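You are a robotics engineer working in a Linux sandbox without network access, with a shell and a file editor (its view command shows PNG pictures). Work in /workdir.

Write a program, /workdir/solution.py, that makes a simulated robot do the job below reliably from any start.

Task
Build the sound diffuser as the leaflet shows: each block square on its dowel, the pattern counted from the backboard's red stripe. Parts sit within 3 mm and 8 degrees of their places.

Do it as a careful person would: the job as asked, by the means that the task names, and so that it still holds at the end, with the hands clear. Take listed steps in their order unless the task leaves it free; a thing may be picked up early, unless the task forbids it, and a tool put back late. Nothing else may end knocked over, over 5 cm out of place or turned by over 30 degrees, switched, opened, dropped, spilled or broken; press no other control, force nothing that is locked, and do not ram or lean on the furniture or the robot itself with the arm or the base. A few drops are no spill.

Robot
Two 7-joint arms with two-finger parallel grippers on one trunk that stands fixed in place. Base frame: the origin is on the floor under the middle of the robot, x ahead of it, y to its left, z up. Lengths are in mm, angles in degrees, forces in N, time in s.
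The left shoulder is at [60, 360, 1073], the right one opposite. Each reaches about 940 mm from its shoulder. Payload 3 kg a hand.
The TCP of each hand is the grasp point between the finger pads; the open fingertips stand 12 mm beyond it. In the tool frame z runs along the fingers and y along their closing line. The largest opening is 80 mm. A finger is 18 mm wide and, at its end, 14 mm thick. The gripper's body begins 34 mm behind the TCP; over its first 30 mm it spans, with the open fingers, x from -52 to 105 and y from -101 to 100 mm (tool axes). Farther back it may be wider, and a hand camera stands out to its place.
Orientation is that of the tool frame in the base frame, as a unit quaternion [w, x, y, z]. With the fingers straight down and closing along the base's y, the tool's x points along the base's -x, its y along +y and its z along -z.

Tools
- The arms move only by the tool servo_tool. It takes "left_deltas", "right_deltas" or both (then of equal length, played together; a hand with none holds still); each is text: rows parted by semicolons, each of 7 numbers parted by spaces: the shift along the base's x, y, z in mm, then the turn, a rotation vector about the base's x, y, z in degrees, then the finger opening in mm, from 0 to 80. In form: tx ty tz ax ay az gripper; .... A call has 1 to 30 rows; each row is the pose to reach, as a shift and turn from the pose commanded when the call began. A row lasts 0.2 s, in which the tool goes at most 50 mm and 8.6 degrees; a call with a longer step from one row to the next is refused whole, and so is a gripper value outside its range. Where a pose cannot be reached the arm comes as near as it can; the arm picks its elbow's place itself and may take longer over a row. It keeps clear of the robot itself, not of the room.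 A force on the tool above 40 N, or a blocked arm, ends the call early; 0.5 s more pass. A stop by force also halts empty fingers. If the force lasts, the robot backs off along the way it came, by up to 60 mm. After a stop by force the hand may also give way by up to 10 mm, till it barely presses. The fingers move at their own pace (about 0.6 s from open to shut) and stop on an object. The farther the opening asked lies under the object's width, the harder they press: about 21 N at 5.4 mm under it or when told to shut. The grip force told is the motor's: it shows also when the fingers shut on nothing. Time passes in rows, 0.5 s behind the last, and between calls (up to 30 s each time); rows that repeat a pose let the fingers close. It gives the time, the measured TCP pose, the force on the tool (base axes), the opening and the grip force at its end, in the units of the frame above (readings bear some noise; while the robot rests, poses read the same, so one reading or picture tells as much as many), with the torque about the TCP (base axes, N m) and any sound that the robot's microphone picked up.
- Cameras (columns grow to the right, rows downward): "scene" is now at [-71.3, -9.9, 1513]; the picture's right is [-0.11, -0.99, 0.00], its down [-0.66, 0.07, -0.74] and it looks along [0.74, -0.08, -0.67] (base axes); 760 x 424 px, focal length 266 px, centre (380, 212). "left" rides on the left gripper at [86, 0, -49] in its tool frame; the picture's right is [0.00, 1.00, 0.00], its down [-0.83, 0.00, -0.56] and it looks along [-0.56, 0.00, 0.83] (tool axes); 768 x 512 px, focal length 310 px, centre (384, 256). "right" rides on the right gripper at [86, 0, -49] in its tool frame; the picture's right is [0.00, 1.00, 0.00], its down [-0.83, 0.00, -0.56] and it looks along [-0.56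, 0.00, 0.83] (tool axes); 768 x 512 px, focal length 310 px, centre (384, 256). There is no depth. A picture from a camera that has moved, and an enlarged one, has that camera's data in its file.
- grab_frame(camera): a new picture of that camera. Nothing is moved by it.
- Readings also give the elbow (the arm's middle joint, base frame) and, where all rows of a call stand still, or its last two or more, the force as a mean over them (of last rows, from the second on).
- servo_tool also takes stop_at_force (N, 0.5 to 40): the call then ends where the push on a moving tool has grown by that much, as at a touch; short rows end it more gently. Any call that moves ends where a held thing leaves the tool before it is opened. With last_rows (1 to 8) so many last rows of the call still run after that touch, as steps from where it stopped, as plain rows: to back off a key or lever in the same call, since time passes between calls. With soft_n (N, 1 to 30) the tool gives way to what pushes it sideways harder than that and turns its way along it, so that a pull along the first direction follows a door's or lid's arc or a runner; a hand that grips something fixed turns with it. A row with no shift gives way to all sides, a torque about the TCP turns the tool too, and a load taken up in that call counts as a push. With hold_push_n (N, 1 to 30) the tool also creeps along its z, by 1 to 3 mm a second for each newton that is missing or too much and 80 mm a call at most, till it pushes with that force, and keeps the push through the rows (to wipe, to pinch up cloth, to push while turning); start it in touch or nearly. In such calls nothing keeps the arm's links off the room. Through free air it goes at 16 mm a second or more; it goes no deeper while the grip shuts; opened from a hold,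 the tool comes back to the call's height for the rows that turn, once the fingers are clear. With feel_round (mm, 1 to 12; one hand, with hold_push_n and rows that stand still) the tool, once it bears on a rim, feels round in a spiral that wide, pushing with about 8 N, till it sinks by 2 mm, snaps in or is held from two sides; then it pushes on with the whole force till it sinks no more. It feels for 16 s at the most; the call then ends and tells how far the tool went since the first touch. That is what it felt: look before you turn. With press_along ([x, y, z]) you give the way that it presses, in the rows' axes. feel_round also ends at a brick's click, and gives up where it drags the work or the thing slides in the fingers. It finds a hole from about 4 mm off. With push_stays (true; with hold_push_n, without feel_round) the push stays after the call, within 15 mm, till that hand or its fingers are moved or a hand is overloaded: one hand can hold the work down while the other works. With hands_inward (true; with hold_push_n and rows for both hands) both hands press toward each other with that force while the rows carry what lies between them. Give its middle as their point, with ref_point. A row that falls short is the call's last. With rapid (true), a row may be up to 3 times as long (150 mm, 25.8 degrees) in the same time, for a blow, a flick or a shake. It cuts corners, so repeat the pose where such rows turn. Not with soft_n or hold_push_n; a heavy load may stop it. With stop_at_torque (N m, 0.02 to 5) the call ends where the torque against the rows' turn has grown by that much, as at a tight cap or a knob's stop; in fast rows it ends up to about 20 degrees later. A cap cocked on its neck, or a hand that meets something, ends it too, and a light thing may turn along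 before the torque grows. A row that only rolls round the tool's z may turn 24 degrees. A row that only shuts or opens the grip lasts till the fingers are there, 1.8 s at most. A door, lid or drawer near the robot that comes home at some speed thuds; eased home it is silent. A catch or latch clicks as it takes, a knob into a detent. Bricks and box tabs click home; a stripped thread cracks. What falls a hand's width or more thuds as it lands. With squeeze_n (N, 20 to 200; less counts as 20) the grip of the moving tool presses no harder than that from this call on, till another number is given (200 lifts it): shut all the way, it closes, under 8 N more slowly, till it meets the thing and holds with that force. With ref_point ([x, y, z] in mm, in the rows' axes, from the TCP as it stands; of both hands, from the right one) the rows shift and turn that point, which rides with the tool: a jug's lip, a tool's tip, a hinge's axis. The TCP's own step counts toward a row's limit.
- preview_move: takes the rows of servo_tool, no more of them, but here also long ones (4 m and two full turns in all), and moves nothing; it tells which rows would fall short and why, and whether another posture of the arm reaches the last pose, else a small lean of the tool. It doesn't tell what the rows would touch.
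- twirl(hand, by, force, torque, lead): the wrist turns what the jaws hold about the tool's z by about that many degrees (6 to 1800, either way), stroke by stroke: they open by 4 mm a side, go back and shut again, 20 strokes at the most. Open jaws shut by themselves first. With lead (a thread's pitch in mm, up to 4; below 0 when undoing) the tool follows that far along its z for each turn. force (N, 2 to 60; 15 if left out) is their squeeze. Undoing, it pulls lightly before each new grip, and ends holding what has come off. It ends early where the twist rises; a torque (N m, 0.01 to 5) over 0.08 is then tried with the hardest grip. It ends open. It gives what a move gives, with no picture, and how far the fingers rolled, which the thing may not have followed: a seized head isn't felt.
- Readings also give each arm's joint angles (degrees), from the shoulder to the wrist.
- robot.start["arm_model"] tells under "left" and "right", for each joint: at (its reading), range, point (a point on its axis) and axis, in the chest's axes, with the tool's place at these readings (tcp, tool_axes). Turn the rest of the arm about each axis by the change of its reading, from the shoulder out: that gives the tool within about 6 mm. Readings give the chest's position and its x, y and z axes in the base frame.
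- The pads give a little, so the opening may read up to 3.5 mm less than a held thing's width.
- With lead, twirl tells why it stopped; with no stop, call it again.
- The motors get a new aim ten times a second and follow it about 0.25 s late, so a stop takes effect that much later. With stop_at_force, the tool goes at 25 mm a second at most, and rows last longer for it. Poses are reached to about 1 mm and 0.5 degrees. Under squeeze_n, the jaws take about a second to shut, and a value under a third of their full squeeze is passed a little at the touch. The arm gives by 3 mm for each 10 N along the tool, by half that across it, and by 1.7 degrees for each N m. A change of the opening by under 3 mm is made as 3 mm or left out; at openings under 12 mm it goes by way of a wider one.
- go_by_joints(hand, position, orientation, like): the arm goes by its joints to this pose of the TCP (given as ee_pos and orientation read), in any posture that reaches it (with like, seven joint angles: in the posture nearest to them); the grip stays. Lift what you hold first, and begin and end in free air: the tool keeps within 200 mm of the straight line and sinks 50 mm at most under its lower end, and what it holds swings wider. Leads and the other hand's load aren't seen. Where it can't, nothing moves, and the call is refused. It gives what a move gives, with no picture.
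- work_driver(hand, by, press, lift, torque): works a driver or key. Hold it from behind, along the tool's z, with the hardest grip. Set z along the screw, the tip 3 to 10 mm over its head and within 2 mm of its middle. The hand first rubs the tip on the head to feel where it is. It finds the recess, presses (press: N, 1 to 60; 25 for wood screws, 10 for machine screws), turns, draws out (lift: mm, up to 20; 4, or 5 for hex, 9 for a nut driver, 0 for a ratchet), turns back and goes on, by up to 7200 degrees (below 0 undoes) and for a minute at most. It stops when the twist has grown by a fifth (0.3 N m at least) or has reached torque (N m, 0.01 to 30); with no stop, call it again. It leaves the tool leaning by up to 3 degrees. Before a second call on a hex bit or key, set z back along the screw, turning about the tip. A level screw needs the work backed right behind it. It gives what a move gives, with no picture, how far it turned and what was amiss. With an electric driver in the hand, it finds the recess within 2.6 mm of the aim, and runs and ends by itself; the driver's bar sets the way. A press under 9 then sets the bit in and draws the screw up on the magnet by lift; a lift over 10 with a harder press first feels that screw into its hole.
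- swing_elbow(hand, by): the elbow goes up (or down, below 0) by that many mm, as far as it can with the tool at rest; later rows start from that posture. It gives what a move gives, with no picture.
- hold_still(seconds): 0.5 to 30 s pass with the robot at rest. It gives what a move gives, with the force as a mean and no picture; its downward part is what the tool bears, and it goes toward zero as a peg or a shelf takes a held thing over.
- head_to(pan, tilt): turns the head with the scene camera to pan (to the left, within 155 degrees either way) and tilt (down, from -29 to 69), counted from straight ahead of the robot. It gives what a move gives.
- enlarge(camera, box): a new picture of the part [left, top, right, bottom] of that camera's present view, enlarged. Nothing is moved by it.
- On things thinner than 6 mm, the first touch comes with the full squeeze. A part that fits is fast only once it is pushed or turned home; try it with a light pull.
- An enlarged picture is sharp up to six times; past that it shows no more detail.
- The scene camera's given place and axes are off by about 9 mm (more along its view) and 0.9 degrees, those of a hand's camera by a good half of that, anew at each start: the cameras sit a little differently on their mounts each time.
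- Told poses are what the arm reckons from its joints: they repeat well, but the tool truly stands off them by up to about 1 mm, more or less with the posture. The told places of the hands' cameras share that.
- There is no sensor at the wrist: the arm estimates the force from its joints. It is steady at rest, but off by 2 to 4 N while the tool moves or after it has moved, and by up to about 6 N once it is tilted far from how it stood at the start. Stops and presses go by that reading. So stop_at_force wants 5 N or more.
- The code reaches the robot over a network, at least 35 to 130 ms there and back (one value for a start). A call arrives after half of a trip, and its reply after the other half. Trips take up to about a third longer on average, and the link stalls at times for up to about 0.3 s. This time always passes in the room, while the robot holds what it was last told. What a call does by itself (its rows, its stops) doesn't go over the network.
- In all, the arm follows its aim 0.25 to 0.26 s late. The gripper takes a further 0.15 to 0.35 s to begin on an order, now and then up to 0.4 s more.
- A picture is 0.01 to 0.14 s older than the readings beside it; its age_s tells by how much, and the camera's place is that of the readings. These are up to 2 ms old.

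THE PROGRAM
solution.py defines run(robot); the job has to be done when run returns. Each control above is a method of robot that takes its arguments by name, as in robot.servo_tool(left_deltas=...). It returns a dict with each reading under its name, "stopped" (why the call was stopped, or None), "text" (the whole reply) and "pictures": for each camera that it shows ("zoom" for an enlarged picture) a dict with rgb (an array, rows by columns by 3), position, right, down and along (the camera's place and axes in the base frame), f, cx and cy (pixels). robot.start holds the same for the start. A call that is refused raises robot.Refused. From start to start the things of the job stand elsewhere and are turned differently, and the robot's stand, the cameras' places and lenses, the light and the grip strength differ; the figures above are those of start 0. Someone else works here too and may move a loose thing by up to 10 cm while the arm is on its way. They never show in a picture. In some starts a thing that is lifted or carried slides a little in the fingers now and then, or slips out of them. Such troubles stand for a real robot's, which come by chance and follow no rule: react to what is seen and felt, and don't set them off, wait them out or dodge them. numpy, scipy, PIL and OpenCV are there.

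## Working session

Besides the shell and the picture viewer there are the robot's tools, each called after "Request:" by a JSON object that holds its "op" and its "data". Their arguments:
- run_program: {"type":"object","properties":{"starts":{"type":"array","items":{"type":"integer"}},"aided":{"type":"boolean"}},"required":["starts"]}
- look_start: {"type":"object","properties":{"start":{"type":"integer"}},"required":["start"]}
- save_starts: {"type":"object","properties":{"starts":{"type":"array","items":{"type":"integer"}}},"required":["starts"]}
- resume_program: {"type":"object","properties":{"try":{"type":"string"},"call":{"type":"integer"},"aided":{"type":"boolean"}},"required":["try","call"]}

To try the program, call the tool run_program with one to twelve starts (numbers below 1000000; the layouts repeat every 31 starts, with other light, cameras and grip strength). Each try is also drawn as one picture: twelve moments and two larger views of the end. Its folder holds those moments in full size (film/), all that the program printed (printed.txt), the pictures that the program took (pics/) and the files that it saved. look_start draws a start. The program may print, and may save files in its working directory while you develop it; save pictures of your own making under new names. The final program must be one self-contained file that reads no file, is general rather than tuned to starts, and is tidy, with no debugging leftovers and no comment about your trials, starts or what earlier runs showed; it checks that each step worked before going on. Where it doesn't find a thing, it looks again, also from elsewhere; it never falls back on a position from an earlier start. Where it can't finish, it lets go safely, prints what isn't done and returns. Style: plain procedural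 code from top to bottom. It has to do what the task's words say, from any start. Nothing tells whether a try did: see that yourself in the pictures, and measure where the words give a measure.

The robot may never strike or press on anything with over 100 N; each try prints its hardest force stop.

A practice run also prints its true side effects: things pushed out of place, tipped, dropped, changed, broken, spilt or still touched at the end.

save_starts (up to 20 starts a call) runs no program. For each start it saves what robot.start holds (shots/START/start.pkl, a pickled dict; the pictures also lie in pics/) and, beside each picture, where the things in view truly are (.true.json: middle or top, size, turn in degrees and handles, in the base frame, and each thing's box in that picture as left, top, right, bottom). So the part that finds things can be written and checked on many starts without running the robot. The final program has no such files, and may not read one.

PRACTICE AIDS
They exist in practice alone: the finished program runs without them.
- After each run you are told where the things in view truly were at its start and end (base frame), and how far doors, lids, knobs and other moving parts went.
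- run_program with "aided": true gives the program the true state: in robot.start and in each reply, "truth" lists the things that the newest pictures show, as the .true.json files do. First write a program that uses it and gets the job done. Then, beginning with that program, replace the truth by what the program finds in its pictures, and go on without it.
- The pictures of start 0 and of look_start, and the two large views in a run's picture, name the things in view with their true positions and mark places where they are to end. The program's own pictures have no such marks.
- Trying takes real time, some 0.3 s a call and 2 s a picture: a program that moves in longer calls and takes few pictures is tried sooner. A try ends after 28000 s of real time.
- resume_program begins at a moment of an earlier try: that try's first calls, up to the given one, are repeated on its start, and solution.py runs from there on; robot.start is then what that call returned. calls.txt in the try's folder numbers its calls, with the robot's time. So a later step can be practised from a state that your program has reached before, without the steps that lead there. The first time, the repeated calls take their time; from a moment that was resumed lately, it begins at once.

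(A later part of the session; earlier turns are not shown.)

```bash
cd /workdir && cat src/p7_plan.py
```

```text
# ---------------------------------------------------------------- keeping clear of things
# The hand comes and goes from above, so a map of the heights on the table tells what it would touch.

RELEASE_OPENING = 50.0


def skin(boxes, spacing):
    """Points on the surfaces of boxes."""
    points = []
    for f, half in boxes:
        grid = np.array(list(itertools.product(*[np.linspace(-1, 1, int(2 * h / spacing) + 2) for h in half])))
        points.append(apply(f, grid[np.abs(grid).max(1) == 1] * half))
    return np.vstack(points)


# The gripper's body, its side box, the camera, the camera's strut and the flange with its lug, in the tool's frame.
HAND = np.vstack([skin([box((-24, -101, -110), (24, 101, -34)), box((-52, -16, -82), (-28, 16, -46)),
                        box((72, -13, -82), (105, 13, -50)), box((28, -10, -104), (76, 10, -82))], 15),
                  skin([box((-40, -40, -260), (40, 40, -108)), box((-36, -90, -150), (36, -40, -110))], 28)])
BOWL = np.array([p / np.linalg.norm(p) for p in LATTICE if p.any() and p[2] <= 0])


def forearm(hand, joints):
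    """Points on the underside of the wrist and of the forearm, whose housing bulges toward the robot's middle."""
    _, points, axes = arm_frames(hand, joints)
    wrist, along, inward = points[:, 5], SIDE[hand] * axes[:, 4], -SIDE[hand] * axes[:, 5]
    middles = [wrist + back * along + side * inward for back, bulge in ((0, 80), (70, 68), (140, 50), (210, 24))
               for side in (-8, bulge / 2, bulge)]
    middles.append((wrist + points[:, 6]) / 2)
    return (np.stack(middles, 1)[:, :, None] + 55 * BOWL).reshape(len(joints), -1, 3)


def fixed_boxes():
    """What stays where it is: the board with its dowels and blocks, and the leaflet in level strips."""
    if state["board"] is None:
        return []
    boxes = [(state["board"] @ BOARD_SHAPE[0][0], BOARD_SHAPE[0][1])]
    dowel_half = np.array([DOWEL_RADIUS - 1, DOWEL_RADIUS - 1, DOWEL_HEIGHT])
    boxes += [(state["board"] @ frame(foot), dowel_half) for foot in DOWELS.values()]
    if state["leaflet"] is not None:
        boxes += [(state["leaflet"] @ frame((0, up, -8)), np.array([SHEET[1][0] + 4, 6, 12])) for up in range(0, 310, 10)]
    return boxes + [block_box(block) for block in placed_blocks()]


def all_boxes(besides):
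    """The boxes of what is fixed and of the loose blocks besides this one."""
    return fixed_boxes() + [block_box(block) for block in loose_blocks(besides)]


def height_map(boxes, margin, floor):
    """How high the boxes reach over each square millimetre, each grown sideways by the margin."""
    heights = np.zeros(MAP_SIZE, np.float32)
    corners = [apply(f, CORNERS * half) for f, half in boxes]
    rim = apply(frame(turn=UP * np.arange(0, 360, 30)[:, None]), [(margin, 0, 0)])[:, 0]
    for points in sorted(corners, key=lambda points: points[:, 2].max()):
        grown = ((points - MAP_CORNER)[:, None] + rim).reshape(-1, 3)[:, :2].round().astype(np.int32)
        cv2.fillConvexPoly(heights, cv2.convexHull(grown), float(points[:, 2].max()))
    return np.maximum(heights, np.float32(floor))


def headroom(heights, points):
    """For each set of points, how far its worst one lies above the map."""
    return (points[..., 2] - look_up(heights, points - MAP_CORNER)).min(-1)


def hand_maps(boxes, margin=1.0):
    """The maps for the fingers and for the rest of the hand."""
    return height_map(boxes, margin, state["table"] + 4), height_map(boxes, margin + 6, state["floor"])


def hand_room(maps, tools, opening, arm=None):
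    """How far the hand at each of the frames stays above everything."""
    fingers = skin(finger_boxes(opening), 8)
    room = np.minimum(headroom(maps[0], apply(tools, fingers)), headroom(maps[1], apply(tools, HAND)) - 2)
    return room if arm is None else np.minimum(room, headroom(maps[1], arm) - 5)


# ---------------------------------------------------------------- choosing grips and moves
# A grip is the tool's frame within the block's. It works alike from each of the block's four sides.

SIDES = frame(turn=UP * np.arange(0, 360, 90)[:, None])
EXTRA_MOVE, IN_THE_WAY = 30.0, 45.0
FULL_STRETCH = 713.0
DRAG = 66.0


def make_grips(colour):
    """The grips for a block, what each costs, and which are plain ones."""
    top, grips, costs, plain = HEIGHT[colour] / 2, [], [], []
    for lean, out in itertools.product(np.arange(-180, 180, 7.5), (0, 7, 13)):
        levels = [(top - 7, 2), (top - 14, 0)] if abs(lean) < 120 else [(7 - top, 2)]
        for level, cost in levels + [(0, 0)] * bool(55 < abs(lean) < 125) + [(top, 45)] * bool(abs(lean) < 20):
            grip = tool_frame((-out * np.sign(lean), 0, level), 0, lean)
            touches = (np.abs(apply(grip, HAND)) < half_size(colour) + 4).all(1).any()
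            if not touches and (out == 0 or 20 < abs(lean) < 160):
                grips.append(grip), costs.append(cost + out / 2), plain.append(out == 0 and lean % 15 == 0)
    return np.array(grips), np.array(costs), np.array(plain)


def reach_costs(hand, tools):
    """What it costs to hold the tool at these frames and lift it from there (inf if out of reach), and the joint angles."""
    shoulder = shoulder_of(hand)
    costs, joints = np.full(len(tools), np.inf), np.zeros((len(tools), 7))
    near = np.linalg.norm(tools[:, :3, 3] - 207 * tools[:, :3, 2] - shoulder, axis=1) < FULL_STRETCH + 88
    if near.any():
        joints[near], reached = solve_arm(hand, tools[near])
        wrist = arm_frames(hand, joints[near])[1][:, 5] - shoulder
        stretch = np.maximum(np.linalg.norm(wrist, axis=1), np.linalg.norm(wrist + 100 * UP, axis=1))
        lean = np.degrees(np.arccos(-tools[near, 2, 2].clip(-1, 1)))
        cost = np.maximum(stretch - 685, 0) ** 2 / 50 + (lean / 16) ** 2 + np.maximum(lean - 45, 0) ** 2 / 12
        costs[near] = np.where(reached & (stretch < FULL_STRETCH), cost + np.abs(joints[near, 6] + 45) / 120, np.inf)
    return costs, joints


def tool_costs(hand, tools, opening, fixed, loose):
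    """What it costs to work with the tool at each frame: inf where it cannot, more where loose blocks are in the way,
    close over the table and near the snags, the frames at which a move has gone wrong."""
    costs = np.full(len(tools), np.inf)
    able = np.flatnonzero((tools[:, 2, 2] < -0.38) & (np.abs(tools[:, 2, 1]) < 0.73))
    able = able[hand_room(fixed, tools[able], opening) > 1] if len(able) else able
    costs[able], joints = reach_costs(hand, tools[able])
    able, joints = able[np.isfinite(costs[able])], joints[np.isfinite(costs[able])]
    if len(able):
        arm = forearm(hand, joints)
        room, spare = (hand_room(maps, tools[able], opening, arm) for maps in (fixed, loose))
        costs[able] += np.where(room > 1, np.maximum(10 - np.minimum(room, spare.clip(0)), 0) / 3, np.inf)
        costs[able] += (spare < 1) * (IN_THE_WAY + np.minimum(-spare, 60) / 6) + 10 * np.abs(tools[able, 2, 1])
        costs[able] += 20 * (apply(tools[able], HAND)[..., 2].min(1) < state["table"] + MAT + 3)
        for snag in state["snags"]:
            costs[able] += 15 * np.exp(-(((tools[able] - snag) * (1.6, 1.6, 1.6, 0.025)) ** 2).sum((1, 2)))
    return costs


def grip_costs(poses, grips, wanted, opening, maps, skew=0):
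    """For blocks at the poses: the cost of each wanted grip with each hand (pose, hand, grip), and its tool frame,
    turned about the upright by skew."""
    tools = turned(poses[:, None, None] @ SIDES @ grips[:, None], skew)
    costs = np.full((len(SIDE), *tools.shape[:3]), np.inf)
    for i, hand in enumerate(SIDE):
        in_a_row = tool_costs(hand, tools[:, wanted].reshape(-1, 4, 4), opening, *maps)
        costs[i][:, wanted] = in_a_row.reshape(len(poses), -1, len(SIDES))
    costs = costs.swapaxes(0, 1)
    return costs.min(-1), np.take_along_axis(tools[:, None], costs.argmin(-1)[..., None, None, None], 3)[:, :, :, 0]


def surroundings(block=None):
    """The maps of what is fixed and of the loose blocks besides this one."""
    return hand_maps(fixed_boxes()), hand_maps([block_box(other) for other in loose_blocks(block)], 2.5)


def everything(block=None):
    """The same with all that is besides this block taken as fixed."""
    return 2 * (tuple(map(np.maximum, *surroundings(block))),)


def free_spots(block, radius, keep_out=()):
    """Flat places with so much room round them, the better ones first and well apart."""
    spots, room, inland = state["spots"]
    taken = height_map(all_boxes(block) + list(keep_out), radius + 14, 0.0)
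    free = (room >= radius - 8) & (look_up(taken, spots - MAP_CORNER) == 0)
    spots, near_edge = spots[free], np.maximum(115 - inland[free], 0) / 50
    crowd = sum(np.exp(-np.linalg.norm(spots - other["frame"][:3, 3], axis=1) / 70) for other in loose_blocks(block))
    from_middle = np.abs(spots[:, 1] - state["board"][1, 3])
    detour = np.abs(spots[:, 0] - 640) / 150 + np.abs(from_middle - (450 if len(keep_out) else 0)) / 500
    order = np.argsort(crowd + near_edge + detour)
    chosen = []
    for spot in spots[order]:
        if all(np.linalg.norm(spot - other) > 70 for other in chosen):
            chosen.append(spot)
    return chosen


def resting_poses(spot, colour, lying):
    """A block at the spot, as low as it may come to rest: standing in several turns and, if asked for, lying."""
    spot = np.array([*spot[:2], state["table"] - 1.5])
    poses = frame(spot + UP * HEIGHT[colour] / 2, UP * np.arange(0, 90, 15)[:, None])
    on_side = frame(spot + UP * WIDTH / 2, UP * np.arange(0, 360, 30)[:, None]) @ frame(turn=(90, 0, 0))
    return np.concatenate([poses, on_side]) if lying else poses


def pick_costs(block, grips, maps, skews):
    """The cost of taking the block with each hand and grip, the tool's frames, and by how much they are askew."""
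    every = np.ones(len(grips), bool)
    parts = [grip_costs(block["frame"][None], grips, every, pick_opening(skew), maps, skew) for skew in skews]
    costs = np.array([part[0][0] + (15 + abs(skew) / 2) * bool(skew) for part, skew in zip(parts, skews)])
    best = costs.argmin(0)
    tools = np.take_along_axis(np.array([part[1][0] for part in parts]), best[None, ..., None, None], 0)[0]
    return costs.min(0), tools, np.array(skews)[best]


def pick_opening(skew):
    return 58.0 + 0.6 * abs(skew)


def cost_of(move):
    return move["cost"]


def as_move(block, total, picks, puts, dowel=None):
    """The cheapest of the totals (goal, hand, grip) as a move."""
    goal, hand, grip = np.unravel_index(total.argmin(), total.shape)
    take, skew, put = picks[1][hand, grip], picks[2][hand, grip], puts[goal, hand, grip]
    hold = inverse(block["frame"]) @ turned(take, -skew)
    return {"cost": total.min(), "block": block, "hand": list(SIDE)[hand], "take": take, "skew": skew, "grip": hold,
            "put": put, "goal": put @ inverse(hold), "dowel": dowel}


def staged_move(block, onward, maps, keep_out=()):
    """The first of the moves by which the block, set down and taken anew, gets into one of the grips that cost
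    onward (hand, grip). With onward None, the move that just sets it down clear of keep_out."""
    colour = block["colour"]
    grips, own, plain = state["grips"][colour]
    picks = pick_costs(block, grips, maps, (0, -12, 12, -24, 24))
    wanted = np.isfinite(picks[0]).any(0) | (False if onward is None else np.isfinite(onward).any(0))
    around, moves = everything(block), []
    for lying in (False, True) if np.isfinite(picks[0]).any() else ():
        for spot in free_spots(block, max(HEIGHT[colour] / 2, 31) if lying else 31, keep_out)[:10]:
            poses = resting_poses(spot, colour, lying)
            costs, tools = grip_costs(poses, grips, wanted | (plain & lying), pick_opening(0) + 2, around)
            costs = costs + own / 2
            value = 20.0 * (poses[:, 2, 2] < 0.5) if onward is None else (costs + onward).min((1, 2))
            for _ in range(2):
                again = (costs + value[:, None, None]).min(0) + EXTRA_MOVE
                value = np.minimum(value, (costs + again).min((1, 2)))
            moves.append(as_move(block, picks[0] + costs + value[:, None, None] + EXTRA_MOVE, picks, tools))
            if sum(np.isfinite(move["cost"]) for move in moves) >= 3:
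                break
        if any(np.isfinite(move["cost"]) for move in moves):
            break
    return min(moves, key=cost_of, default={"cost": np.inf})


def blockers(move):
    """The loose blocks in the way of a move, and the room that the hand needs for it as flat boxes."""
    tools = np.array([move["take"], move["put"]])
    arm = forearm(move["hand"], solve_arm(move["hand"], tools)[0])
    openings = (pick_opening(move["skew"]), RELEASE_OPENING)
    found = []
    for block in loose_blocks(move["block"]):
        maps = hand_maps([block_box(block)], 2.5)
        if min(hand_room(maps, tools[[i]], openings[i], arm[[i]])[0] for i in range(2)) < 1:
            found.append(block)
    points = np.hstack([apply(tools, HAND), arm]).reshape(-1, 3)
    points = np.unique((points[points[:, 2] < state["table"] + 150] / 20).round() * (20, 20, 0), axis=0)
    return found, [(frame(point + UP), np.full(3, 15.0)) for point in np.vstack([points, tools[:, :3, 3]])]


def clearing(move, depth=3):
    """The move itself if nothing is in its way, or else one that takes a block out of its way."""
    if not np.isfinite(move["cost"]):
        return None
    found, corridor = blockers(move)
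    if not found:
        return move
    for maps in (everything, surroundings) if depth else ():
        asides = sorted((staged_move(block, None, maps(block), corridor) for block in found), key=cost_of)
        aside = next(filter(None, (clearing(aside, depth - 1) for aside in asides)), None)
        if aside:
            return aside
    return None


def next_move(colour):
    """The next move toward filling the free dowels of this colour, the hardest one first, or None."""
    grips, own, _ = state["grips"][colour]
    free = [dowel for dowel in free_dowels() if state["pattern"][dowel] == colour]
    goals = np.array([state["board"] @ seat(dowel, colour) for dowel in free])
    every = np.ones(len(grips), bool)
    bare = grip_costs(goals, grips, every, RELEASE_OPENING, (hand_maps(fixed_boxes()), hand_maps([])))[0].min((1, 2))
    for i in np.argsort(-bare):
        moves, later = [], []
        for block in loose_blocks() if np.isfinite(bare[i]) else ():
            if block["colour"] == colour:
                maps = surroundings(block)
                puts, tools = grip_costs(goals[[i]], grips, every, RELEASE_OPENING, maps)
                picks = pick_costs(block, grips, maps, (0,))
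                unsure = np.inf if block["sure"] < 1 and block["frame"][2, 2] < 0.7 else 0.0
                moves.append(as_move(block, picks[0] + puts + own + unsure, picks, tools, free[i]))
                later.append((picks[0].min(), block, puts[0] + own / 2, maps))
        for ease, block, onward, maps in sorted(later, key=lambda option: option[0]):
            if min(move["cost"] for move in moves) > min(ease, 20) + onward.min() + EXTRA_MOVE:
                moves.append(staged_move(block, onward, maps))
        move = next(filter(None, map(clearing, sorted(moves, key=cost_of))), None)
        if move:
            return move
    return None


def early_move():
    """A move that fetches a block which the growing pattern would shut in, or None."""
    for block in loose_blocks():
        if not block.get("judged"):
            later = [(state["board"] @ seat(dowel, colour), half_size(colour))
                     for dowel, colour in state["pattern"].items() if colour <= block["colour"]]
            maps = hand_maps(fixed_boxes() + later), hand_maps([])
            if pick_costs(block, state["grips"][block["colour"]][0], maps, (0,))[0].min() > 25:
                move = clearing(staged_move(block, None, surroundings(block), later))
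                if move:
                    return move
            block["judged"] = True
    return None


def drags(block, ahead):
    """The ways to press the shut fingers on a block's top and slide it along, each with its cost.
    They press ahead of the middle, by that share of the way to the top's rim."""
    f, half = block_box(block)
    spots, _, inland = state["spots"]
    top = f[:3, 3] + UP * (5 + (half / np.abs(f[2, :3]).clip(0.01)).min())
    heading = heading_of(f[:3, np.abs(f[2, :3]).argmin()])
    on_middle = np.array([tool_frame(top, heading + turn, lean) @ frame((9 * np.sign(lean), 0, -12))
                          for turn in range(0, 360, 15) for lean in range(-50, 51, 10)])
    around, boxes, grips, options = everything(block), all_boxes(block), state["grips"][block["colour"]][0], []
    for angle in np.radians(np.arange(0, 360, 30) + heading):
        way = np.array([np.cos(angle), np.sin(angle), 0, 0, 0, 0])
        path = nudged(f, np.linspace(0, DRAG, 5)[:, None] * way)
        gaps = np.min([separation(path, half, *other) for other in boxes], 0)
        is_free = gaps[0] > -6 and gaps[1:].min() > np.clip(gaps[0], -4, 4)
        if is_free and inland[np.linalg.norm(spots - path[-1, :3, 3], axis=1).argmin()] > 60:
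            ease = pick_costs(dict(block, frame=path[-1]), grips, around, (0, -24, 24))[0].min()
            starts = nudged(on_middle, ahead * ((half - 4) / np.abs(way[:3] @ f[:3, :3]).clip(0.01)).min() * way)
            for hand in SIDE:
                costs = sum(tool_costs(hand, nudged(starts, along * way), 0.0, *around) for along in (0, DRAG))
                cost = costs.min() / 4 + min(ease, 80) + abs(path[-1, 0, 3] - 640) / 5 - min(gaps[-1], 60) / 4
                press = inverse(f) @ starts[costs.argmin()]
                options.append({"cost": cost, "block": block, "hand": hand, "press": press, "change": DRAG * way})
    return options


def dragging_move(colour):
    """For low-lying blocks of this colour that no grip reaches: the best way to drag one to a better place, or None."""
    low = [block for block in loose_blocks() if block["colour"] == colour and block["frame"][2, 3] < state["table"] + 45]
    for ahead in (0.0, 0.5, 0.8, 1.0):
        options = [option for block in low for option in drags(block, ahead) if np.isfinite(option["cost"])]
        if options:
            return min(options, key=cost_of)
    return None
```

```bash
cd /workdir && cat src/p8_work.py src/p9_run.py
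```

```text
# ---------------------------------------------------------------- taking and placing

TOUCH = 9.0
GRIP_OPENING = WIDTH - 3
SEATED = 7.0
SLIDE = 20.0  # a held block may sink this far in the fingers


def move_or_fail(robot, hand, waypoints, **options):
    stopped = glide(robot, hand, waypoints, **options)
    if stopped:
        raise Trouble("the %s arm was stopped: %s" % (hand, stopped))


def has_arrived(hand, goal):
    tool = state["tool"][hand]
    return np.linalg.norm(tool[:3, 3] - goal[:3, 3]) < 3.5 and np.linalg.norm(turn_between(tool, goal)) < 2


def travel(robot, hand, goal, floor=0.0):
    """Rise as far as needed to pass over everything and above floor, and go to the goal or to a place straight above it."""
    joints, reached = solve_arm(hand, goal[None])
    if not reached[0]:
        raise Trouble("the %s arm cannot reach %s" % (hand, goal[:3, 3].round()))
    path = np.linspace(state["joints"][hand], joints[0], 160)
    tools, load = arm_frames(hand, path)[0], state["load"]
    points = np.hstack([apply(tools, np.vstack([HAND, skin(finger_boxes(80), 15)])), forearm(hand, path)])
    if load:
        carried = skin([(inverse(load["grip"]), half_size(load["block"]["colour"]))], 15)
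        points = np.hstack([points, apply(raised(tools, -SLIDE), carried)])
    boxes = all_boxes(load and load["block"])
    lacking = 16 - headroom(height_map(boxes, 25, max(floor, state["table"] + 20)), points)
    cruise = np.where(lacking > 0, tools[:, 2, 3] + lacking, 0).max()
    tools[0], tools[-1] = state["aim"][hand], goal
    tools[:, 2, 3] = np.maximum(tools[:, 2, 3], cruise)
    steps = np.maximum(np.linalg.norm(np.diff(tools[:, :3, 3], axis=0), axis=1) / 32,
                       np.linalg.norm(turn_between(tools[:-1], tools[1:]), axis=1) / 6.8)
    rows = np.flatnonzero(np.diff(np.cumsum(steps).astype(int)))
    move_or_fail(robot, hand, [tools[0], tools[0], *tools[rows + 1], tools[-1]])


def lower(robot, hand, waypoints, step=5.0):
    """Feel the way down through the waypoints, stopping at a touch. Gives whether the tool got to the last one."""
    glide(robot, hand, waypoints, step=step, stop_at_force=TOUCH)
    return has_arrived(hand, waypoints[-1])


def backed_off(tool, by):
    """The tool drawn back upward without shifting along its closing line."""
    way = UP - tool[2, 1] * tool[:3, 1]
    return nudged(tool, (*(by * way / np.linalg.norm(way)), 0, 0, 0))


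def is_holding(hand):
    return GRIP_OPENING + 0.5 < state["gap"][hand] < WIDTH + 18 and state["squeeze"][hand] > 5


def check_block(robot, hand, block, enough):
    """Look at a loose block from close by, where shade and gloss mix up the warm colours, and correct its frame."""
    views, others = [grab(robot, hand)], other_blocks(block)
    if block["colour"] in WARM:
        views[0]["label"][np.isin(views[0]["label"], WARM)] = block["colour"]
    f = refined(views, block["frame"], block["colour"], others)
    if evidence(views, f, block["colour"], others) < enough or np.linalg.norm(f[:3, 3] - block["frame"][:3, 3]) > 10:
        raise Trouble("the %s block is not where it was" % NAME[block["colour"]])
    block["frame"] = f
    find_hole(views, block)
    if block["frame"] is not f:
        raise Trouble("the %s block has its hole at the other end" % NAME[block["colour"]])


def take(robot, move):
    """Go down to the block, looking at it twice on the way, grip it and lift it off.
    If a fingertip meets a mat just short of the goal, the block is gripped that much higher."""
    hand, block = move["hand"], move["block"]

    def grasp(above):
        return backed_off(turned(block["frame"] @ move["grip"], move["skew"]), above)

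    state["opening"][hand] = pick_opening(move["skew"])
    travel(robot, hand, grasp(70))
    for high, low, enough in ((65, 36, 0.15), (34, 0, 0.3)):
        check_block(robot, hand, block, enough)
        if not lower(robot, hand, [grasp(high), grasp(low)]):
            if not has_arrived(hand, grasp(low + 4.5)):
                raise Trouble("the hand did not get down to the %s block" % NAME[block["colour"]])
            glide(robot, hand, [backed_off(state["tool"][hand], 1.5)])
    set_opening(robot, hand, GRIP_OPENING)
    if not is_holding(hand):
        raise Trouble("the fingers missed the %s block" % NAME[block["colour"]])
    squared_by = move["skew"] if state["gap"][hand] < WIDTH + 2 else 0
    grip = inverse(block["frame"]) @ turned(state["tool"][hand], -squared_by)
    state["load"] = {"hand": hand, "block": block, "grip": grip}
    move_or_fail(robot, hand, [backed_off(state["aim"][hand], 30)], step=10.0)


def check_load(robot):
    """Look how the block sits in the fingers and correct the grip. Gives the view, or None if it leaves that unclear."""
    load = state["load"]
    hand, colour = load["hand"], load["block"]["colour"]
    view = grab(robot, hand)
    if not is_holding(hand):
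        raise Trouble("the %s block slipped out of the fingers" % NAME[colour])
    f, share = fit_held(view, colour, view["tool"] @ inverse(load["grip"]))
    if share < 0.45:
        return None
    load["grip"] = inverse(f) @ view["tool"]
    return view


def let_go(robot, opening):
    """Stop pressing, open the fingers and draw the hand up."""
    load = state["load"]
    hand = load["hand"]
    load["block"]["frame"] = levelled(state["tool"][hand] @ inverse(load["grip"]))[0]
    load["block"]["judged"] = state["load"] = None
    glide(robot, hand, [state["tool"][hand]])
    set_opening(robot, hand, opening)
    move_or_fail(robot, hand, [backed_off(state["aim"][hand], 25)], step=8.0)
    move_or_fail(robot, hand, [raised(state["aim"][hand], 30)], step=15.0)


def set_down(robot, goal):
    """Set the held block down at a free spot. Gives whether it came to rest at the table's height."""
    load = state["load"]
    hand = load["hand"]
    travel(robot, hand, raised(goal @ load["grip"], 36))
    check_load(robot)
    tool = goal @ load["grip"]
    if not lower(robot, hand, [raised(tool, 32), raised(tool, 20)]) or lower(robot, hand, [raised(tool, -10)], step=3.0):
        return False
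    let_go(robot, max(state["gap"][hand] + 10, 56.0))
    return True


def set_aside(robot):
    """Set the held block down wherever its present grip allows."""
    load = state["load"]
    block, around, options = load["block"], everything(load["block"]), []
    for lying in (False, True):
        for spot in free_spots(block, max(HEIGHT[block["colour"]] / 2, 31) if lying else 31)[:10]:
            poses = (resting_poses(spot, block["colour"], lying)[:, None] @ SIDES).reshape(-1, 4, 4)
            costs = tool_costs(load["hand"], poses @ load["grip"], 58.0, *around) + 20 * (poses[:, 2, 2] < 0.5)
            options.append((costs.min() + len(options), poses[costs.argmin()]))
    for cost, pose in sorted(options, key=lambda option: option[0])[:4]:
        if np.isfinite(cost) and set_down(robot, pose):
            return
    raise Trouble("there is no free spot for the %s block" % NAME[block["colour"]])


def check_board(view):
    """Correct the board's frame by a view from the hand that holds a block over it."""
    load = state["load"]
    held = view["tool"] @ inverse(load["grip"]), half_size(load["block"]["colour"])
    screens = [held] + [block_box(block) for block in loose_blocks(load["block"])]
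    board, share = fit_board([view], state["board"], (2, 2, 1, 0.1, 0.1, 0.7), screens)
    if share < 0.35:
        raise Trouble("the board is not where it was")
    set_board(frame(board[:3, 3], UP * heading_of(board[:3, 0])))


def way_in(tool, dowel):
    """Waypoints from above the neighbouring blocks to just over the dowel, for a tool frame that seats the block.
    Each neighbour's top edge is passed with a little extra room."""
    offsets = []
    for colour in STEPS[::-1]:
        steps = [np.subtract(dowel, block["dowel"]) for block in placed_blocks() if block["colour"] == colour]
        steps = [step if 0 in step else 0.4 * step for step in steps if np.abs(step).max() == 1]
        if steps:
            across, along = 1.5 * np.clip(np.sum(steps, 0), -1, 1)
            offsets += [(along, across, HEIGHT[colour] + above) for above in (9, -5)]
    offsets += [(0, 0, DOWEL_HEIGHT + 9), (0, 0, DOWEL_HEIGHT + 5)]
    return [nudged(tool, (*state["board"][:3, :3] @ offset, 0, 0, 0)) for offset in offsets]


def slide_home(robot, hand, tool, waypoints):
    """Lower the held block onto its dowel; where it stays on the tip, press a little, then feel round for the hole.
    Gives whether it is seated."""
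    def height():
        return state["tool"][hand][2, 3] - tool[2, 3]

    if lower(robot, hand, waypoints):
        lower(robot, hand, [raised(tool, -4)], step=3.0)
    for options in ({}, {"feel_round": 3.5}):
        if SEATED < height() < DOWEL_HEIGHT + 6 and is_holding(hand):
            send_rows(robot, hand, [state["aim"][hand]] * 8, hold_push_n=8, press_along=[0, 0, -1], **options)
    return is_holding(hand) and height() < SEATED and np.linalg.norm(state["tool"][hand][:2, 3] - tool[:2, 3]) < 5


def set_on_dowel(robot, move):
    """Bring the held block over its dowel, aim it by the hand's camera, seat it, let go and look at the result."""
    hand, block, dowel, load = move["hand"], move["block"], move["dowel"], state["load"]
    within = inverse(state["board"]) @ move["goal"]

    def aim():
        view = check_load(robot)
        if view is None:
            raise Trouble("it is unclear how the %s block sits in the fingers" % NAME[block["colour"]])
        check_board(view)
        tool = state["board"] @ within @ load["grip"]
        if hand_room(hand_maps(fixed_boxes(), 0.0), tool[None], WIDTH)[0] < -2 or not solve_arm(hand, tool[None])[1][0]:
            raise Trouble("the %s block has slid too far in the fingers" % NAME[block["colour"]])
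        waypoints = way_in(tool, dowel)
        if not lower(robot, hand, [raised(waypoints[0], 1), waypoints[0]]):
            raise Trouble("the hand did not get over the dowel")
        return tool, waypoints

    travel(robot, hand, raised(way_in(move["put"], dowel)[0], 12))
    aim()
    for misses in range(4):
        tool, waypoints = aim()
        if slide_home(robot, hand, tool, waypoints[1:]):
            break
        move_or_fail(robot, hand, [raised(state["tool"][hand], waypoints[0][2, 3] - state["tool"][hand][2, 3])], step=8.0)
    else:
        raise Trouble("the %s block does not go onto its dowel" % NAME[block["colour"]])
    let_go(robot, RELEASE_OPENING)
    count_as_placed(block, dowel)
    check_seat([grab(robot, hand)], block)
    if not block["dowel"]:
        raise Trouble("the %s block does not sit squarely" % NAME[block["colour"]])
    if misses:
        raise Trouble("the %s block missed its dowel at first and may have turned a neighbour" % NAME[block["colour"]])


def make_way_for(robot, hand):
    for other in SIDE:
        if other != hand:
            park(robot, other)


def drag(robot, move):
    """Press the shut fingers lightly on a block and slide it along."""
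    hand, block = move["hand"], move["block"]
    make_way_for(robot, hand)
    state["opening"][hand] = 2.0
    travel(robot, hand, raised(block["frame"] @ move["press"], 45))
    check_block(robot, hand, block, 0.15)
    start = block["frame"] @ move["press"]
    state["snags"].append(start)
    is_over_it = lower(robot, hand, [raised(start, 35), raised(start, 15)])
    if is_over_it and not lower(robot, hand, [raised(start, -12)], step=3.0):
        touch = state["aim"][hand]
        glide(robot, hand, [touch] * 5 + [nudged(touch, move["change"])], step=3.0, hold_push_n=9, press_along=[0, 0, -1])
    move_or_fail(robot, hand, [raised(state["tool"][hand], 50)], step=10.0)


def carry_out(robot, move):
    """Take the block and put it on its dowel or at its spot. What goes wrong or leads nowhere is noted as a snag."""
    hand, block = move["hand"], move["block"]
    make_way_for(robot, hand)
    try:
        take(robot, move)
        if move["dowel"]:
            set_on_dowel(robot, move)
        elif not set_down(robot, move["goal"]):
            raise Trouble("the spot for the %s block was not free" % NAME[block["colour"]])
    except Trouble:
        state["snags"].append(move["put"] if is_holding(hand) else move["take"])
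        raise
    block["moves"] = block.get("moves", 0) + 1
    if block["moves"] > 3:
        state["snags"].append(move["put"])


# ---------------------------------------------------------------- looking the table over

def park(robot, hand):
    """Take an empty hand to the side, out of the other arm's way and out of the scene camera's sight."""
    goal = tool_frame((450, SIDE[hand] * 520, 1150), SIDE[hand] * 120, 0)
    if np.linalg.norm(state["tool"][hand][:3, 3] - goal[:3, 3]) > 20:
        travel(robot, hand, goal, state["table"] + 135)
        state["opening"][hand] = 80.0


def park_both(robot):
    for hand in sorted(SIDE, key=lambda hand: state["tool"][hand][2, 3]):
        park(robot, hand)


def scene_views(robot, middle):
    """Enlarged views of the table's three thirds and of the leaflet."""
    whole = grab(robot, "scene")
    parts = [((520, 1000), band, (0, 120)) for band in ((-640, -150), (-250, 250), (150, 640))]
    parts.append(((940, 1170), (-380, 380), (0, 290)))
    return [enlarged(robot, whole, np.add(list(itertools.product(*part)), (0, middle, state["table"]))) for part in parts]


def hand_views(robot, hand, shift):
    """Views from the hand's side of the table and of the board, all shifted by so much."""
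    side, (x, y), views = SIDE[hand], state["board"][:2, 3], []
    state["opening"][hand] = 80.0
    for place, heading, lean in (((640, y + side * 430, 330), 180, 0), ((640, y + side * 110, 300), 180, 0),
                                 ((x - 30, y + side * 50, 190), side * 90, 0), ((x - 10, y, 175), -side * 10, 34),
                                 ((820, y + side * 330, 280), 0, 34)):
        goals = np.array([tool_frame(np.add(place, (shift[0] - back, side * shift[1], state["table"])), heading, lean)
                          for back in range(0, 200, 20)])
        travel(robot, hand, goals[np.isfinite(reach_costs(hand, goals)[0]).argmax()], state["table"] + 135)
        views.append(grab(robot, hand))
    park(robot, hand)
    return views


def locate_board(views):
    """Follow the board from where it was, or look for it anew."""
    board, share = fit_board(views, state["board"], (3, 3, 0.5, 0.01, 0.01, 1), [])
    if share < 0.5:
        rough = spot_board(views)
        if rough is not None:
            anew = fit_board(views, rough, (5, 5, 3, 0.01, 0.01, 2), [])
            board, share = max((board, share), anew, key=lambda pair: pair[1])
    if share < 0.3:
        raise Trouble("the board is not in sight")
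    set_board(board)


def locate_blocks(views):
    """Keep the blocks that are still where they were, and look for the others.
    A seated block that turns up nowhere else stays on its dowel if its colour shows there."""
    seated = {block["dowel"]: block for block in placed_blocks()}
    for block in seated.values():
        check_seat(views, block)
    for block in loose_blocks():
        block["frame"] = refined(views, block["frame"], block["colour"], other_blocks(block))
    from_hands = [view for view in views if view["camera"] in SIDE]
    known = [block for block in loose_blocks()
             if any(evidence(some, block["frame"], block["colour"], other_blocks(block)) > enough
                    for some, enough in ((views, 0.6), (from_hands, 0.7)))]
    state["blocks"] = find_blocks(views, placed_blocks() + known)
    for block in loose_blocks():
        find_hole(views, block)
        for dowel in free_dowels() if state["pattern"] else ():
            if state["pattern"][dowel] == block["colour"] and is_square_on(block["frame"], dowel, block["colour"]):
                count_as_placed(block, dowel)
    for dowel, block in seated.items():
        colour, others = block["colour"], other_blocks(block)
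        is_lost = dowel in free_dowels() and len(others) == len(state["blocks"]) and missing(colour, others)
        if is_lost and colour_share(views, state["board"] @ block["seat"], colour, others) > 0.6:
            count_as_placed(block, dowel)
            state["blocks"].append(block)


def survey(robot, shift):
    """Find the board, the leaflet, the blocks and the free spots anew."""
    park_both(robot)
    note(robot.head_to(pan=shift[1] / 8, tilt=42))
    views = scene_views(robot, 0.0 if state["board"] is None else state["board"][1, 3])
    if not state["calibrated"]:
        state["board"] = spot_board(views[:3])
        if state["board"] is None:
            raise Trouble("the board is not in sight")
        state["leaflet"] = spot_leaflet(views[3:])[0]
    for hand in SIDE:
        views += hand_views(robot, hand, shift)
    if not state["calibrated"]:
        board = calibrate([views[1]] + views[4:], state["board"])
        if board is None:
            raise Trouble("the views of the board do not agree")
        state.update(calibrated=True, board=board, table=board[2, 3] - BOARD_THICK)
    table_views, leaflet_views = views[:3] + views[4:], views[3:]
    locate_board(table_views)
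    locate_blocks(table_views)
    state["spots"], state["floor"] = flat_spots(table_views)
    leaflet_views = uncovered(leaflet_views, state["blocks"])
    leaflet, agreement = spot_leaflet(leaflet_views)
    if agreement > 0.5:
        state["leaflet"] = leaflet
        state["pattern"] = state["pattern"] or read_pattern(leaflet_views, leaflet)
    if not state["pattern"]:
        raise Trouble("the leaflet cannot be read")


# ---------------------------------------------------------------- the job

def begin(start):
    state.clear()
    state.update(tool={}, joints={}, gap={}, squeeze={}, opening=dict.fromkeys(SIDE, 80.0),
                 arms={hand: {key: np.array(value, float) for key, value in start["arm_model"][hand].items()}
                       for hand in SIDE},
                 chest=np.array(start["chest position"], float), grips={colour: make_grips(colour) for colour in STEPS},
                 cast={}, mount={camera: np.eye(4) for camera in ("scene", *SIDE)}, calibrated=False,
                 table=740.0, board=None, leaflet=None, pattern=None, blocks=[], load=None, snags=[])
    note(start)
    state["aim"] = dict(state["tool"])
    state["tool_from_camera"] = {hand: inverse(told_frame(start["pictures"][hand])) @ state["tool"][hand] for hand in SIDE}


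def build(robot):
    """Work through the leaflet's steps in their order, till all is done or a block had to be dragged."""
    for colour in STEPS:
        for _ in range(24):
            if all(state["pattern"][dowel] != colour for dowel in free_dowels()):
                break
            move = early_move() or next_move(colour)
            if move is None:
                move = dragging_move(colour)
                if move is None:
                    raise Trouble("no %s block can be brought to its dowel" % NAME[colour])
                return drag(robot, move)
            carry_out(robot, move)
        else:
            raise Trouble("the %s blocks take too many moves" % NAME[colour])


def free_hands(robot):
    """After trouble: set down what is still held, and lift the hands clear."""
    load = state["load"]
    if load and is_holding(load["hand"]):
        hand = load["hand"]
        try:
            glide(robot, hand, [raised(state["aim"][hand], 20)], step=10.0)
            set_aside(robot)
        except (*SETBACKS, robot.Refused) as trouble:
            print("Trouble:", trouble)
            if is_holding(hand):
                lower(robot, hand, [raised(state["aim"][hand], state["table"] - state["aim"][hand][2, 3])])
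    state["load"] = None
    for hand in SIDE:
        if state["squeeze"][hand] > 5:
            set_opening(robot, hand, min(state["gap"][hand] + 7, 80))
        if state["aim"][hand][2, 3] < state["table"] + 160:
            glide(robot, hand, [backed_off(state["aim"][hand], 30)], step=10.0)


def run(robot):
    """Look the table over and build; after any trouble look again, from elsewhere, for as long as it helps."""
    begin(robot.start)
    shifts = itertools.cycle(((0, 0), (-50, 60), (30, -50), (-90, 130)))
    fruitless = most = 0
    while fruitless < 7:
        try:
            survey(robot, next(shifts))
            if not free_dowels():
                print("The diffuser is built.")
                return
            if len(state["blocks"]) < len(DOWELS) and fruitless < 2:
                raise Trouble("only %d blocks are in sight" % len(state["blocks"]))
            build(robot)
        except (*SETBACKS, robot.Refused) as trouble:
            print("Trouble:", trouble)
            free_hands(robot)
        fruitless = 0 if len(placed_blocks()) > most else fruitless + 1
        most = max(most, len(placed_blocks()))
    print("Not done: these dowels (row from the stripe, column) have no block:", free_dowels())
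```

```bash
cd /workdir && ls runs/024_start234 && cat runs/024_start234/printed.txt | tail -20 && tail -60 runs/024_start234/log.txt | cut -c1-220
```

```text
calls.txt
film
film.png
log.txt
pics
printed.txt
snaps.pkl
solution.py
1291s sim, 1587s real, 5 placed; 47:the short block is not where it was | 178:DROP sho [784, 26, 939] | 310:DROP sho [829, 157, 931] | 348:DROP sho [823, -26, 918] | 582:Not done: these dowels (row from the stripe, column) have no block: [(
 339  712.1 SURVEY 55s pic 108 16 blocks, placed 5 board [783.8   3.9 758. ] -30.9 leaflet [1007.   42.  746.] 2413314213244231
 339  712.1 MOVE short right [ 699. -209.  777.] -> (2, 2) lean 29 29 skew 0 cost 14  1s grip [ 0.   0.  20.5] z 1.0 1.0 sure 19.8
 340  726.0   travel right [ 0.5 -0.9 -0. ] dq [-50   5  52  -7 -54  21  34]
 341  726.0   pic 109 evidence 0.83 err [1.2 0.1 1.2] dyaw 0.3 tilt 0
 343  728.2   pic 110 evidence 0.80 err [1.4 0.  1. ] dyaw 0.2 tilt 0
 346  733.7   gap 43.8 16.6
 348  738.0 PRINT Trouble: DROP sho [823, -26, 918]
 380  796.9   pic 125 board 0.90 shift [-0.1  0.1  0. ] turn 0.02
 380  796.9 SURVEY 59s pic 125 16 blocks, placed 5 board [783.7   3.9 758. ] -30.9 leaflet [1006.   42.  746.] 2413314213244231
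 380  796.9 PRINT turning ('right', array([ 938., -145.,  762.]), np.float64(130.94253782500328))
 382  819.2   travel right [-0.1 -0.4 30.1] dq [-16   4  30  -4 -42   8  16]
 383  819.2   pic 126 evidence 0.82 err [-0.1 -0.4  0.4] dyaw 0.3 tilt 90
 385  825.5    stop: stopped in row 9 (right hand): the force on the tool changed by as much as was asked; the commanded 
 385  825.5   lower [1.3 0.7 6.6] [ 0.2 -0.1  0.2] step 3.0
 386  829.6   press [  77.3 -144.1    0.9] stopped in row 18 (right hand): the force on the tool passed its limit at 40 N (the readings are from after the stop); the commanded pose is now the measured one
 418  888.8   pic 141 board 0.90 shift [ 0.  -0.  -0.1] turn 0.03
 418  888.8 SURVEY 56s pic 141 16 blocks, placed 5 board [783.7   3.9 757.9] -30.8 leaflet [1006.   42.  745.] 2413314213244231
 418  888.8 PRINT turning ('right', array([ 924., -168.,  762.]), np.float64(128.80782607840766))
 420  908.0   travel right [ 0.2  0.3 26.8] dq [ -9   2  18  -1 -23   3   9]
 421  908.0   pic 142 evidence 0.88 err [1.1 0.4 0.3] dyaw -0.3 tilt 90
 423  913.9    stop: stopped in row 9 (right hand): the force on the tool changed by as much as was asked; the commanded 
 423  913.9   lower [0.2 0.4 7. ] [ 0.1 -0.   0.2] step 3.0
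 424  918.7   press [ 39.5 -99.5   2.3] none
 425  920.6   press [ 19.7 -87.6   6.9] none
 457  978.8   pic 157 board 0.89 shift [ 0.1 -0.  -0. ] turn -0.06
 457  978.8 SURVEY 57s pic 157 16 blocks, placed 5 board [783.8   3.9 757.9] -30.9 leaflet [1006.   42.  745.] 2413314213244231
 457  978.8 PRINT turning ('right', array([ 898., -151.,  762.]), np.float64(128.75358813942216))
 459  999.7   travel right [ 0.4  0.3 -0.4] dq [-15   2  27  -3 -32   9  10]
 460  999.7   pic 158 evidence 0.82 err [-0.  -0.9  0.4] dyaw -0.7 tilt 90
 462 1004.7    stop: stopped in row 10 (right hand): the force on the tool changed by as much as was asked; the commanded
 462 1004.7   lower [0.5 0.4 7. ] [-0.2 -0.1  0. ] step 3.0
 463 1009.5   press [  60.8 -149.4    1.1] none
 464 1011.5   press [  61.5 -172.4    2.8] none
 496 1071.6   pic 173 board 0.90 shift [-0.1  0.1  0.1] turn -0.02
 496 1071.6 SURVEY 56s pic 173 16 blocks, placed 5 board [783.7   4.  758. ] -30.9 leaflet [1006.   42.  746.] 2413314213244231
 496 1071.6 PRINT turning ('right', array([ 907., -180.,  762.]), np.float64(134.58701307840684))
 498 1091.2   travel right [ 0.6 -0.  29.5] dq [-13   3  28  -2 -31   7   9]
 499 1091.2   pic 174 evidence 0.82 err [ 0.3 -1.4  0.8] dyaw -0.0 tilt 90
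 501 1097.2    stop: stopped in row 9 (right hand): the force on the tool changed by as much as was asked; the commanded 
 501 1097.2   lower [ 0.7 -0.6  6.6] [ 0.   0.2 -0.2] step 3.0
 502 1101.9   press [  59.2 -179.4    0.8] none
 503 1103.9   press [  53.4 -200.9    3.9] none
 535 1166.5   pic 189 board 0.88 shift [-0.   0.  -0.2] turn 0.07
 535 1166.5 SURVEY 65s pic 189 16 blocks, placed 5 board [783.7   4.  757.8] -30.8 leaflet [1006.   42.  745.] 2413314213244231
 535 1166.5 PRINT turning ('right', array([ 913., -211.,  762.]), np.float64(126.49114269305137))
 537 1187.9   travel right [ 0.1  0.4 26.5] dq [-12   1  20  -2 -24   7   9]
 538 1187.9   pic 190 evidence 0.82 err [-0.4  0.1  0.6] dyaw 0.2 tilt 90
 540 1193.8   lower [ 0.6 -0.2  6.4] [-0.  -0.4  0.2] step 3.0
 541 1198.6   press [  58.1 -128.     0.8] none
 542 1200.6   press [  47.9 -108.7    1. ] none
 574 1261.4   pic 205 board 0.90 shift [ 0.1 -0.1  0.1] turn -0.02
 574 1261.4 SURVEY 54s pic 205 16 blocks, placed 5 board [783.7   3.9 757.9] -30.8 leaflet [1007.   43.  745.] 2413314213244231
 574 1261.4 PRINT turning ('right', array([ 898., -170.,  762.]), np.float64(130.22903892747075))
 576 1277.0   travel right [ 0.2  0.1 -0.6] dq [-12   3  27  -2 -30   7   8]
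 577 1277.0   pic 206 evidence 0.81 err [ 0.1 -1.   0.8] dyaw -0.2 tilt 90
 579 1282.8    stop: stopped in row 10 (right hand): the force on the tool changed by as much as was asked; the commanded
 579 1282.8   lower [0.7 0.3 6.6] [ 0.  -0.2 -0. ] step 3.0
 580 1287.5   press [  45.1 -166.3    1. ] none
 581 1289.5   press [  36.7 -186.2    4.6] none
 582 1291.3 PRINT Not done: these dowels (row from the stripe, column) have no block: [(0, 0), (0, 1), (0, 3), (1, 0), (1, 2), (2, 1), (2, 2), (2, 3), (3, 0), (3, 1), (3, 2)]
```

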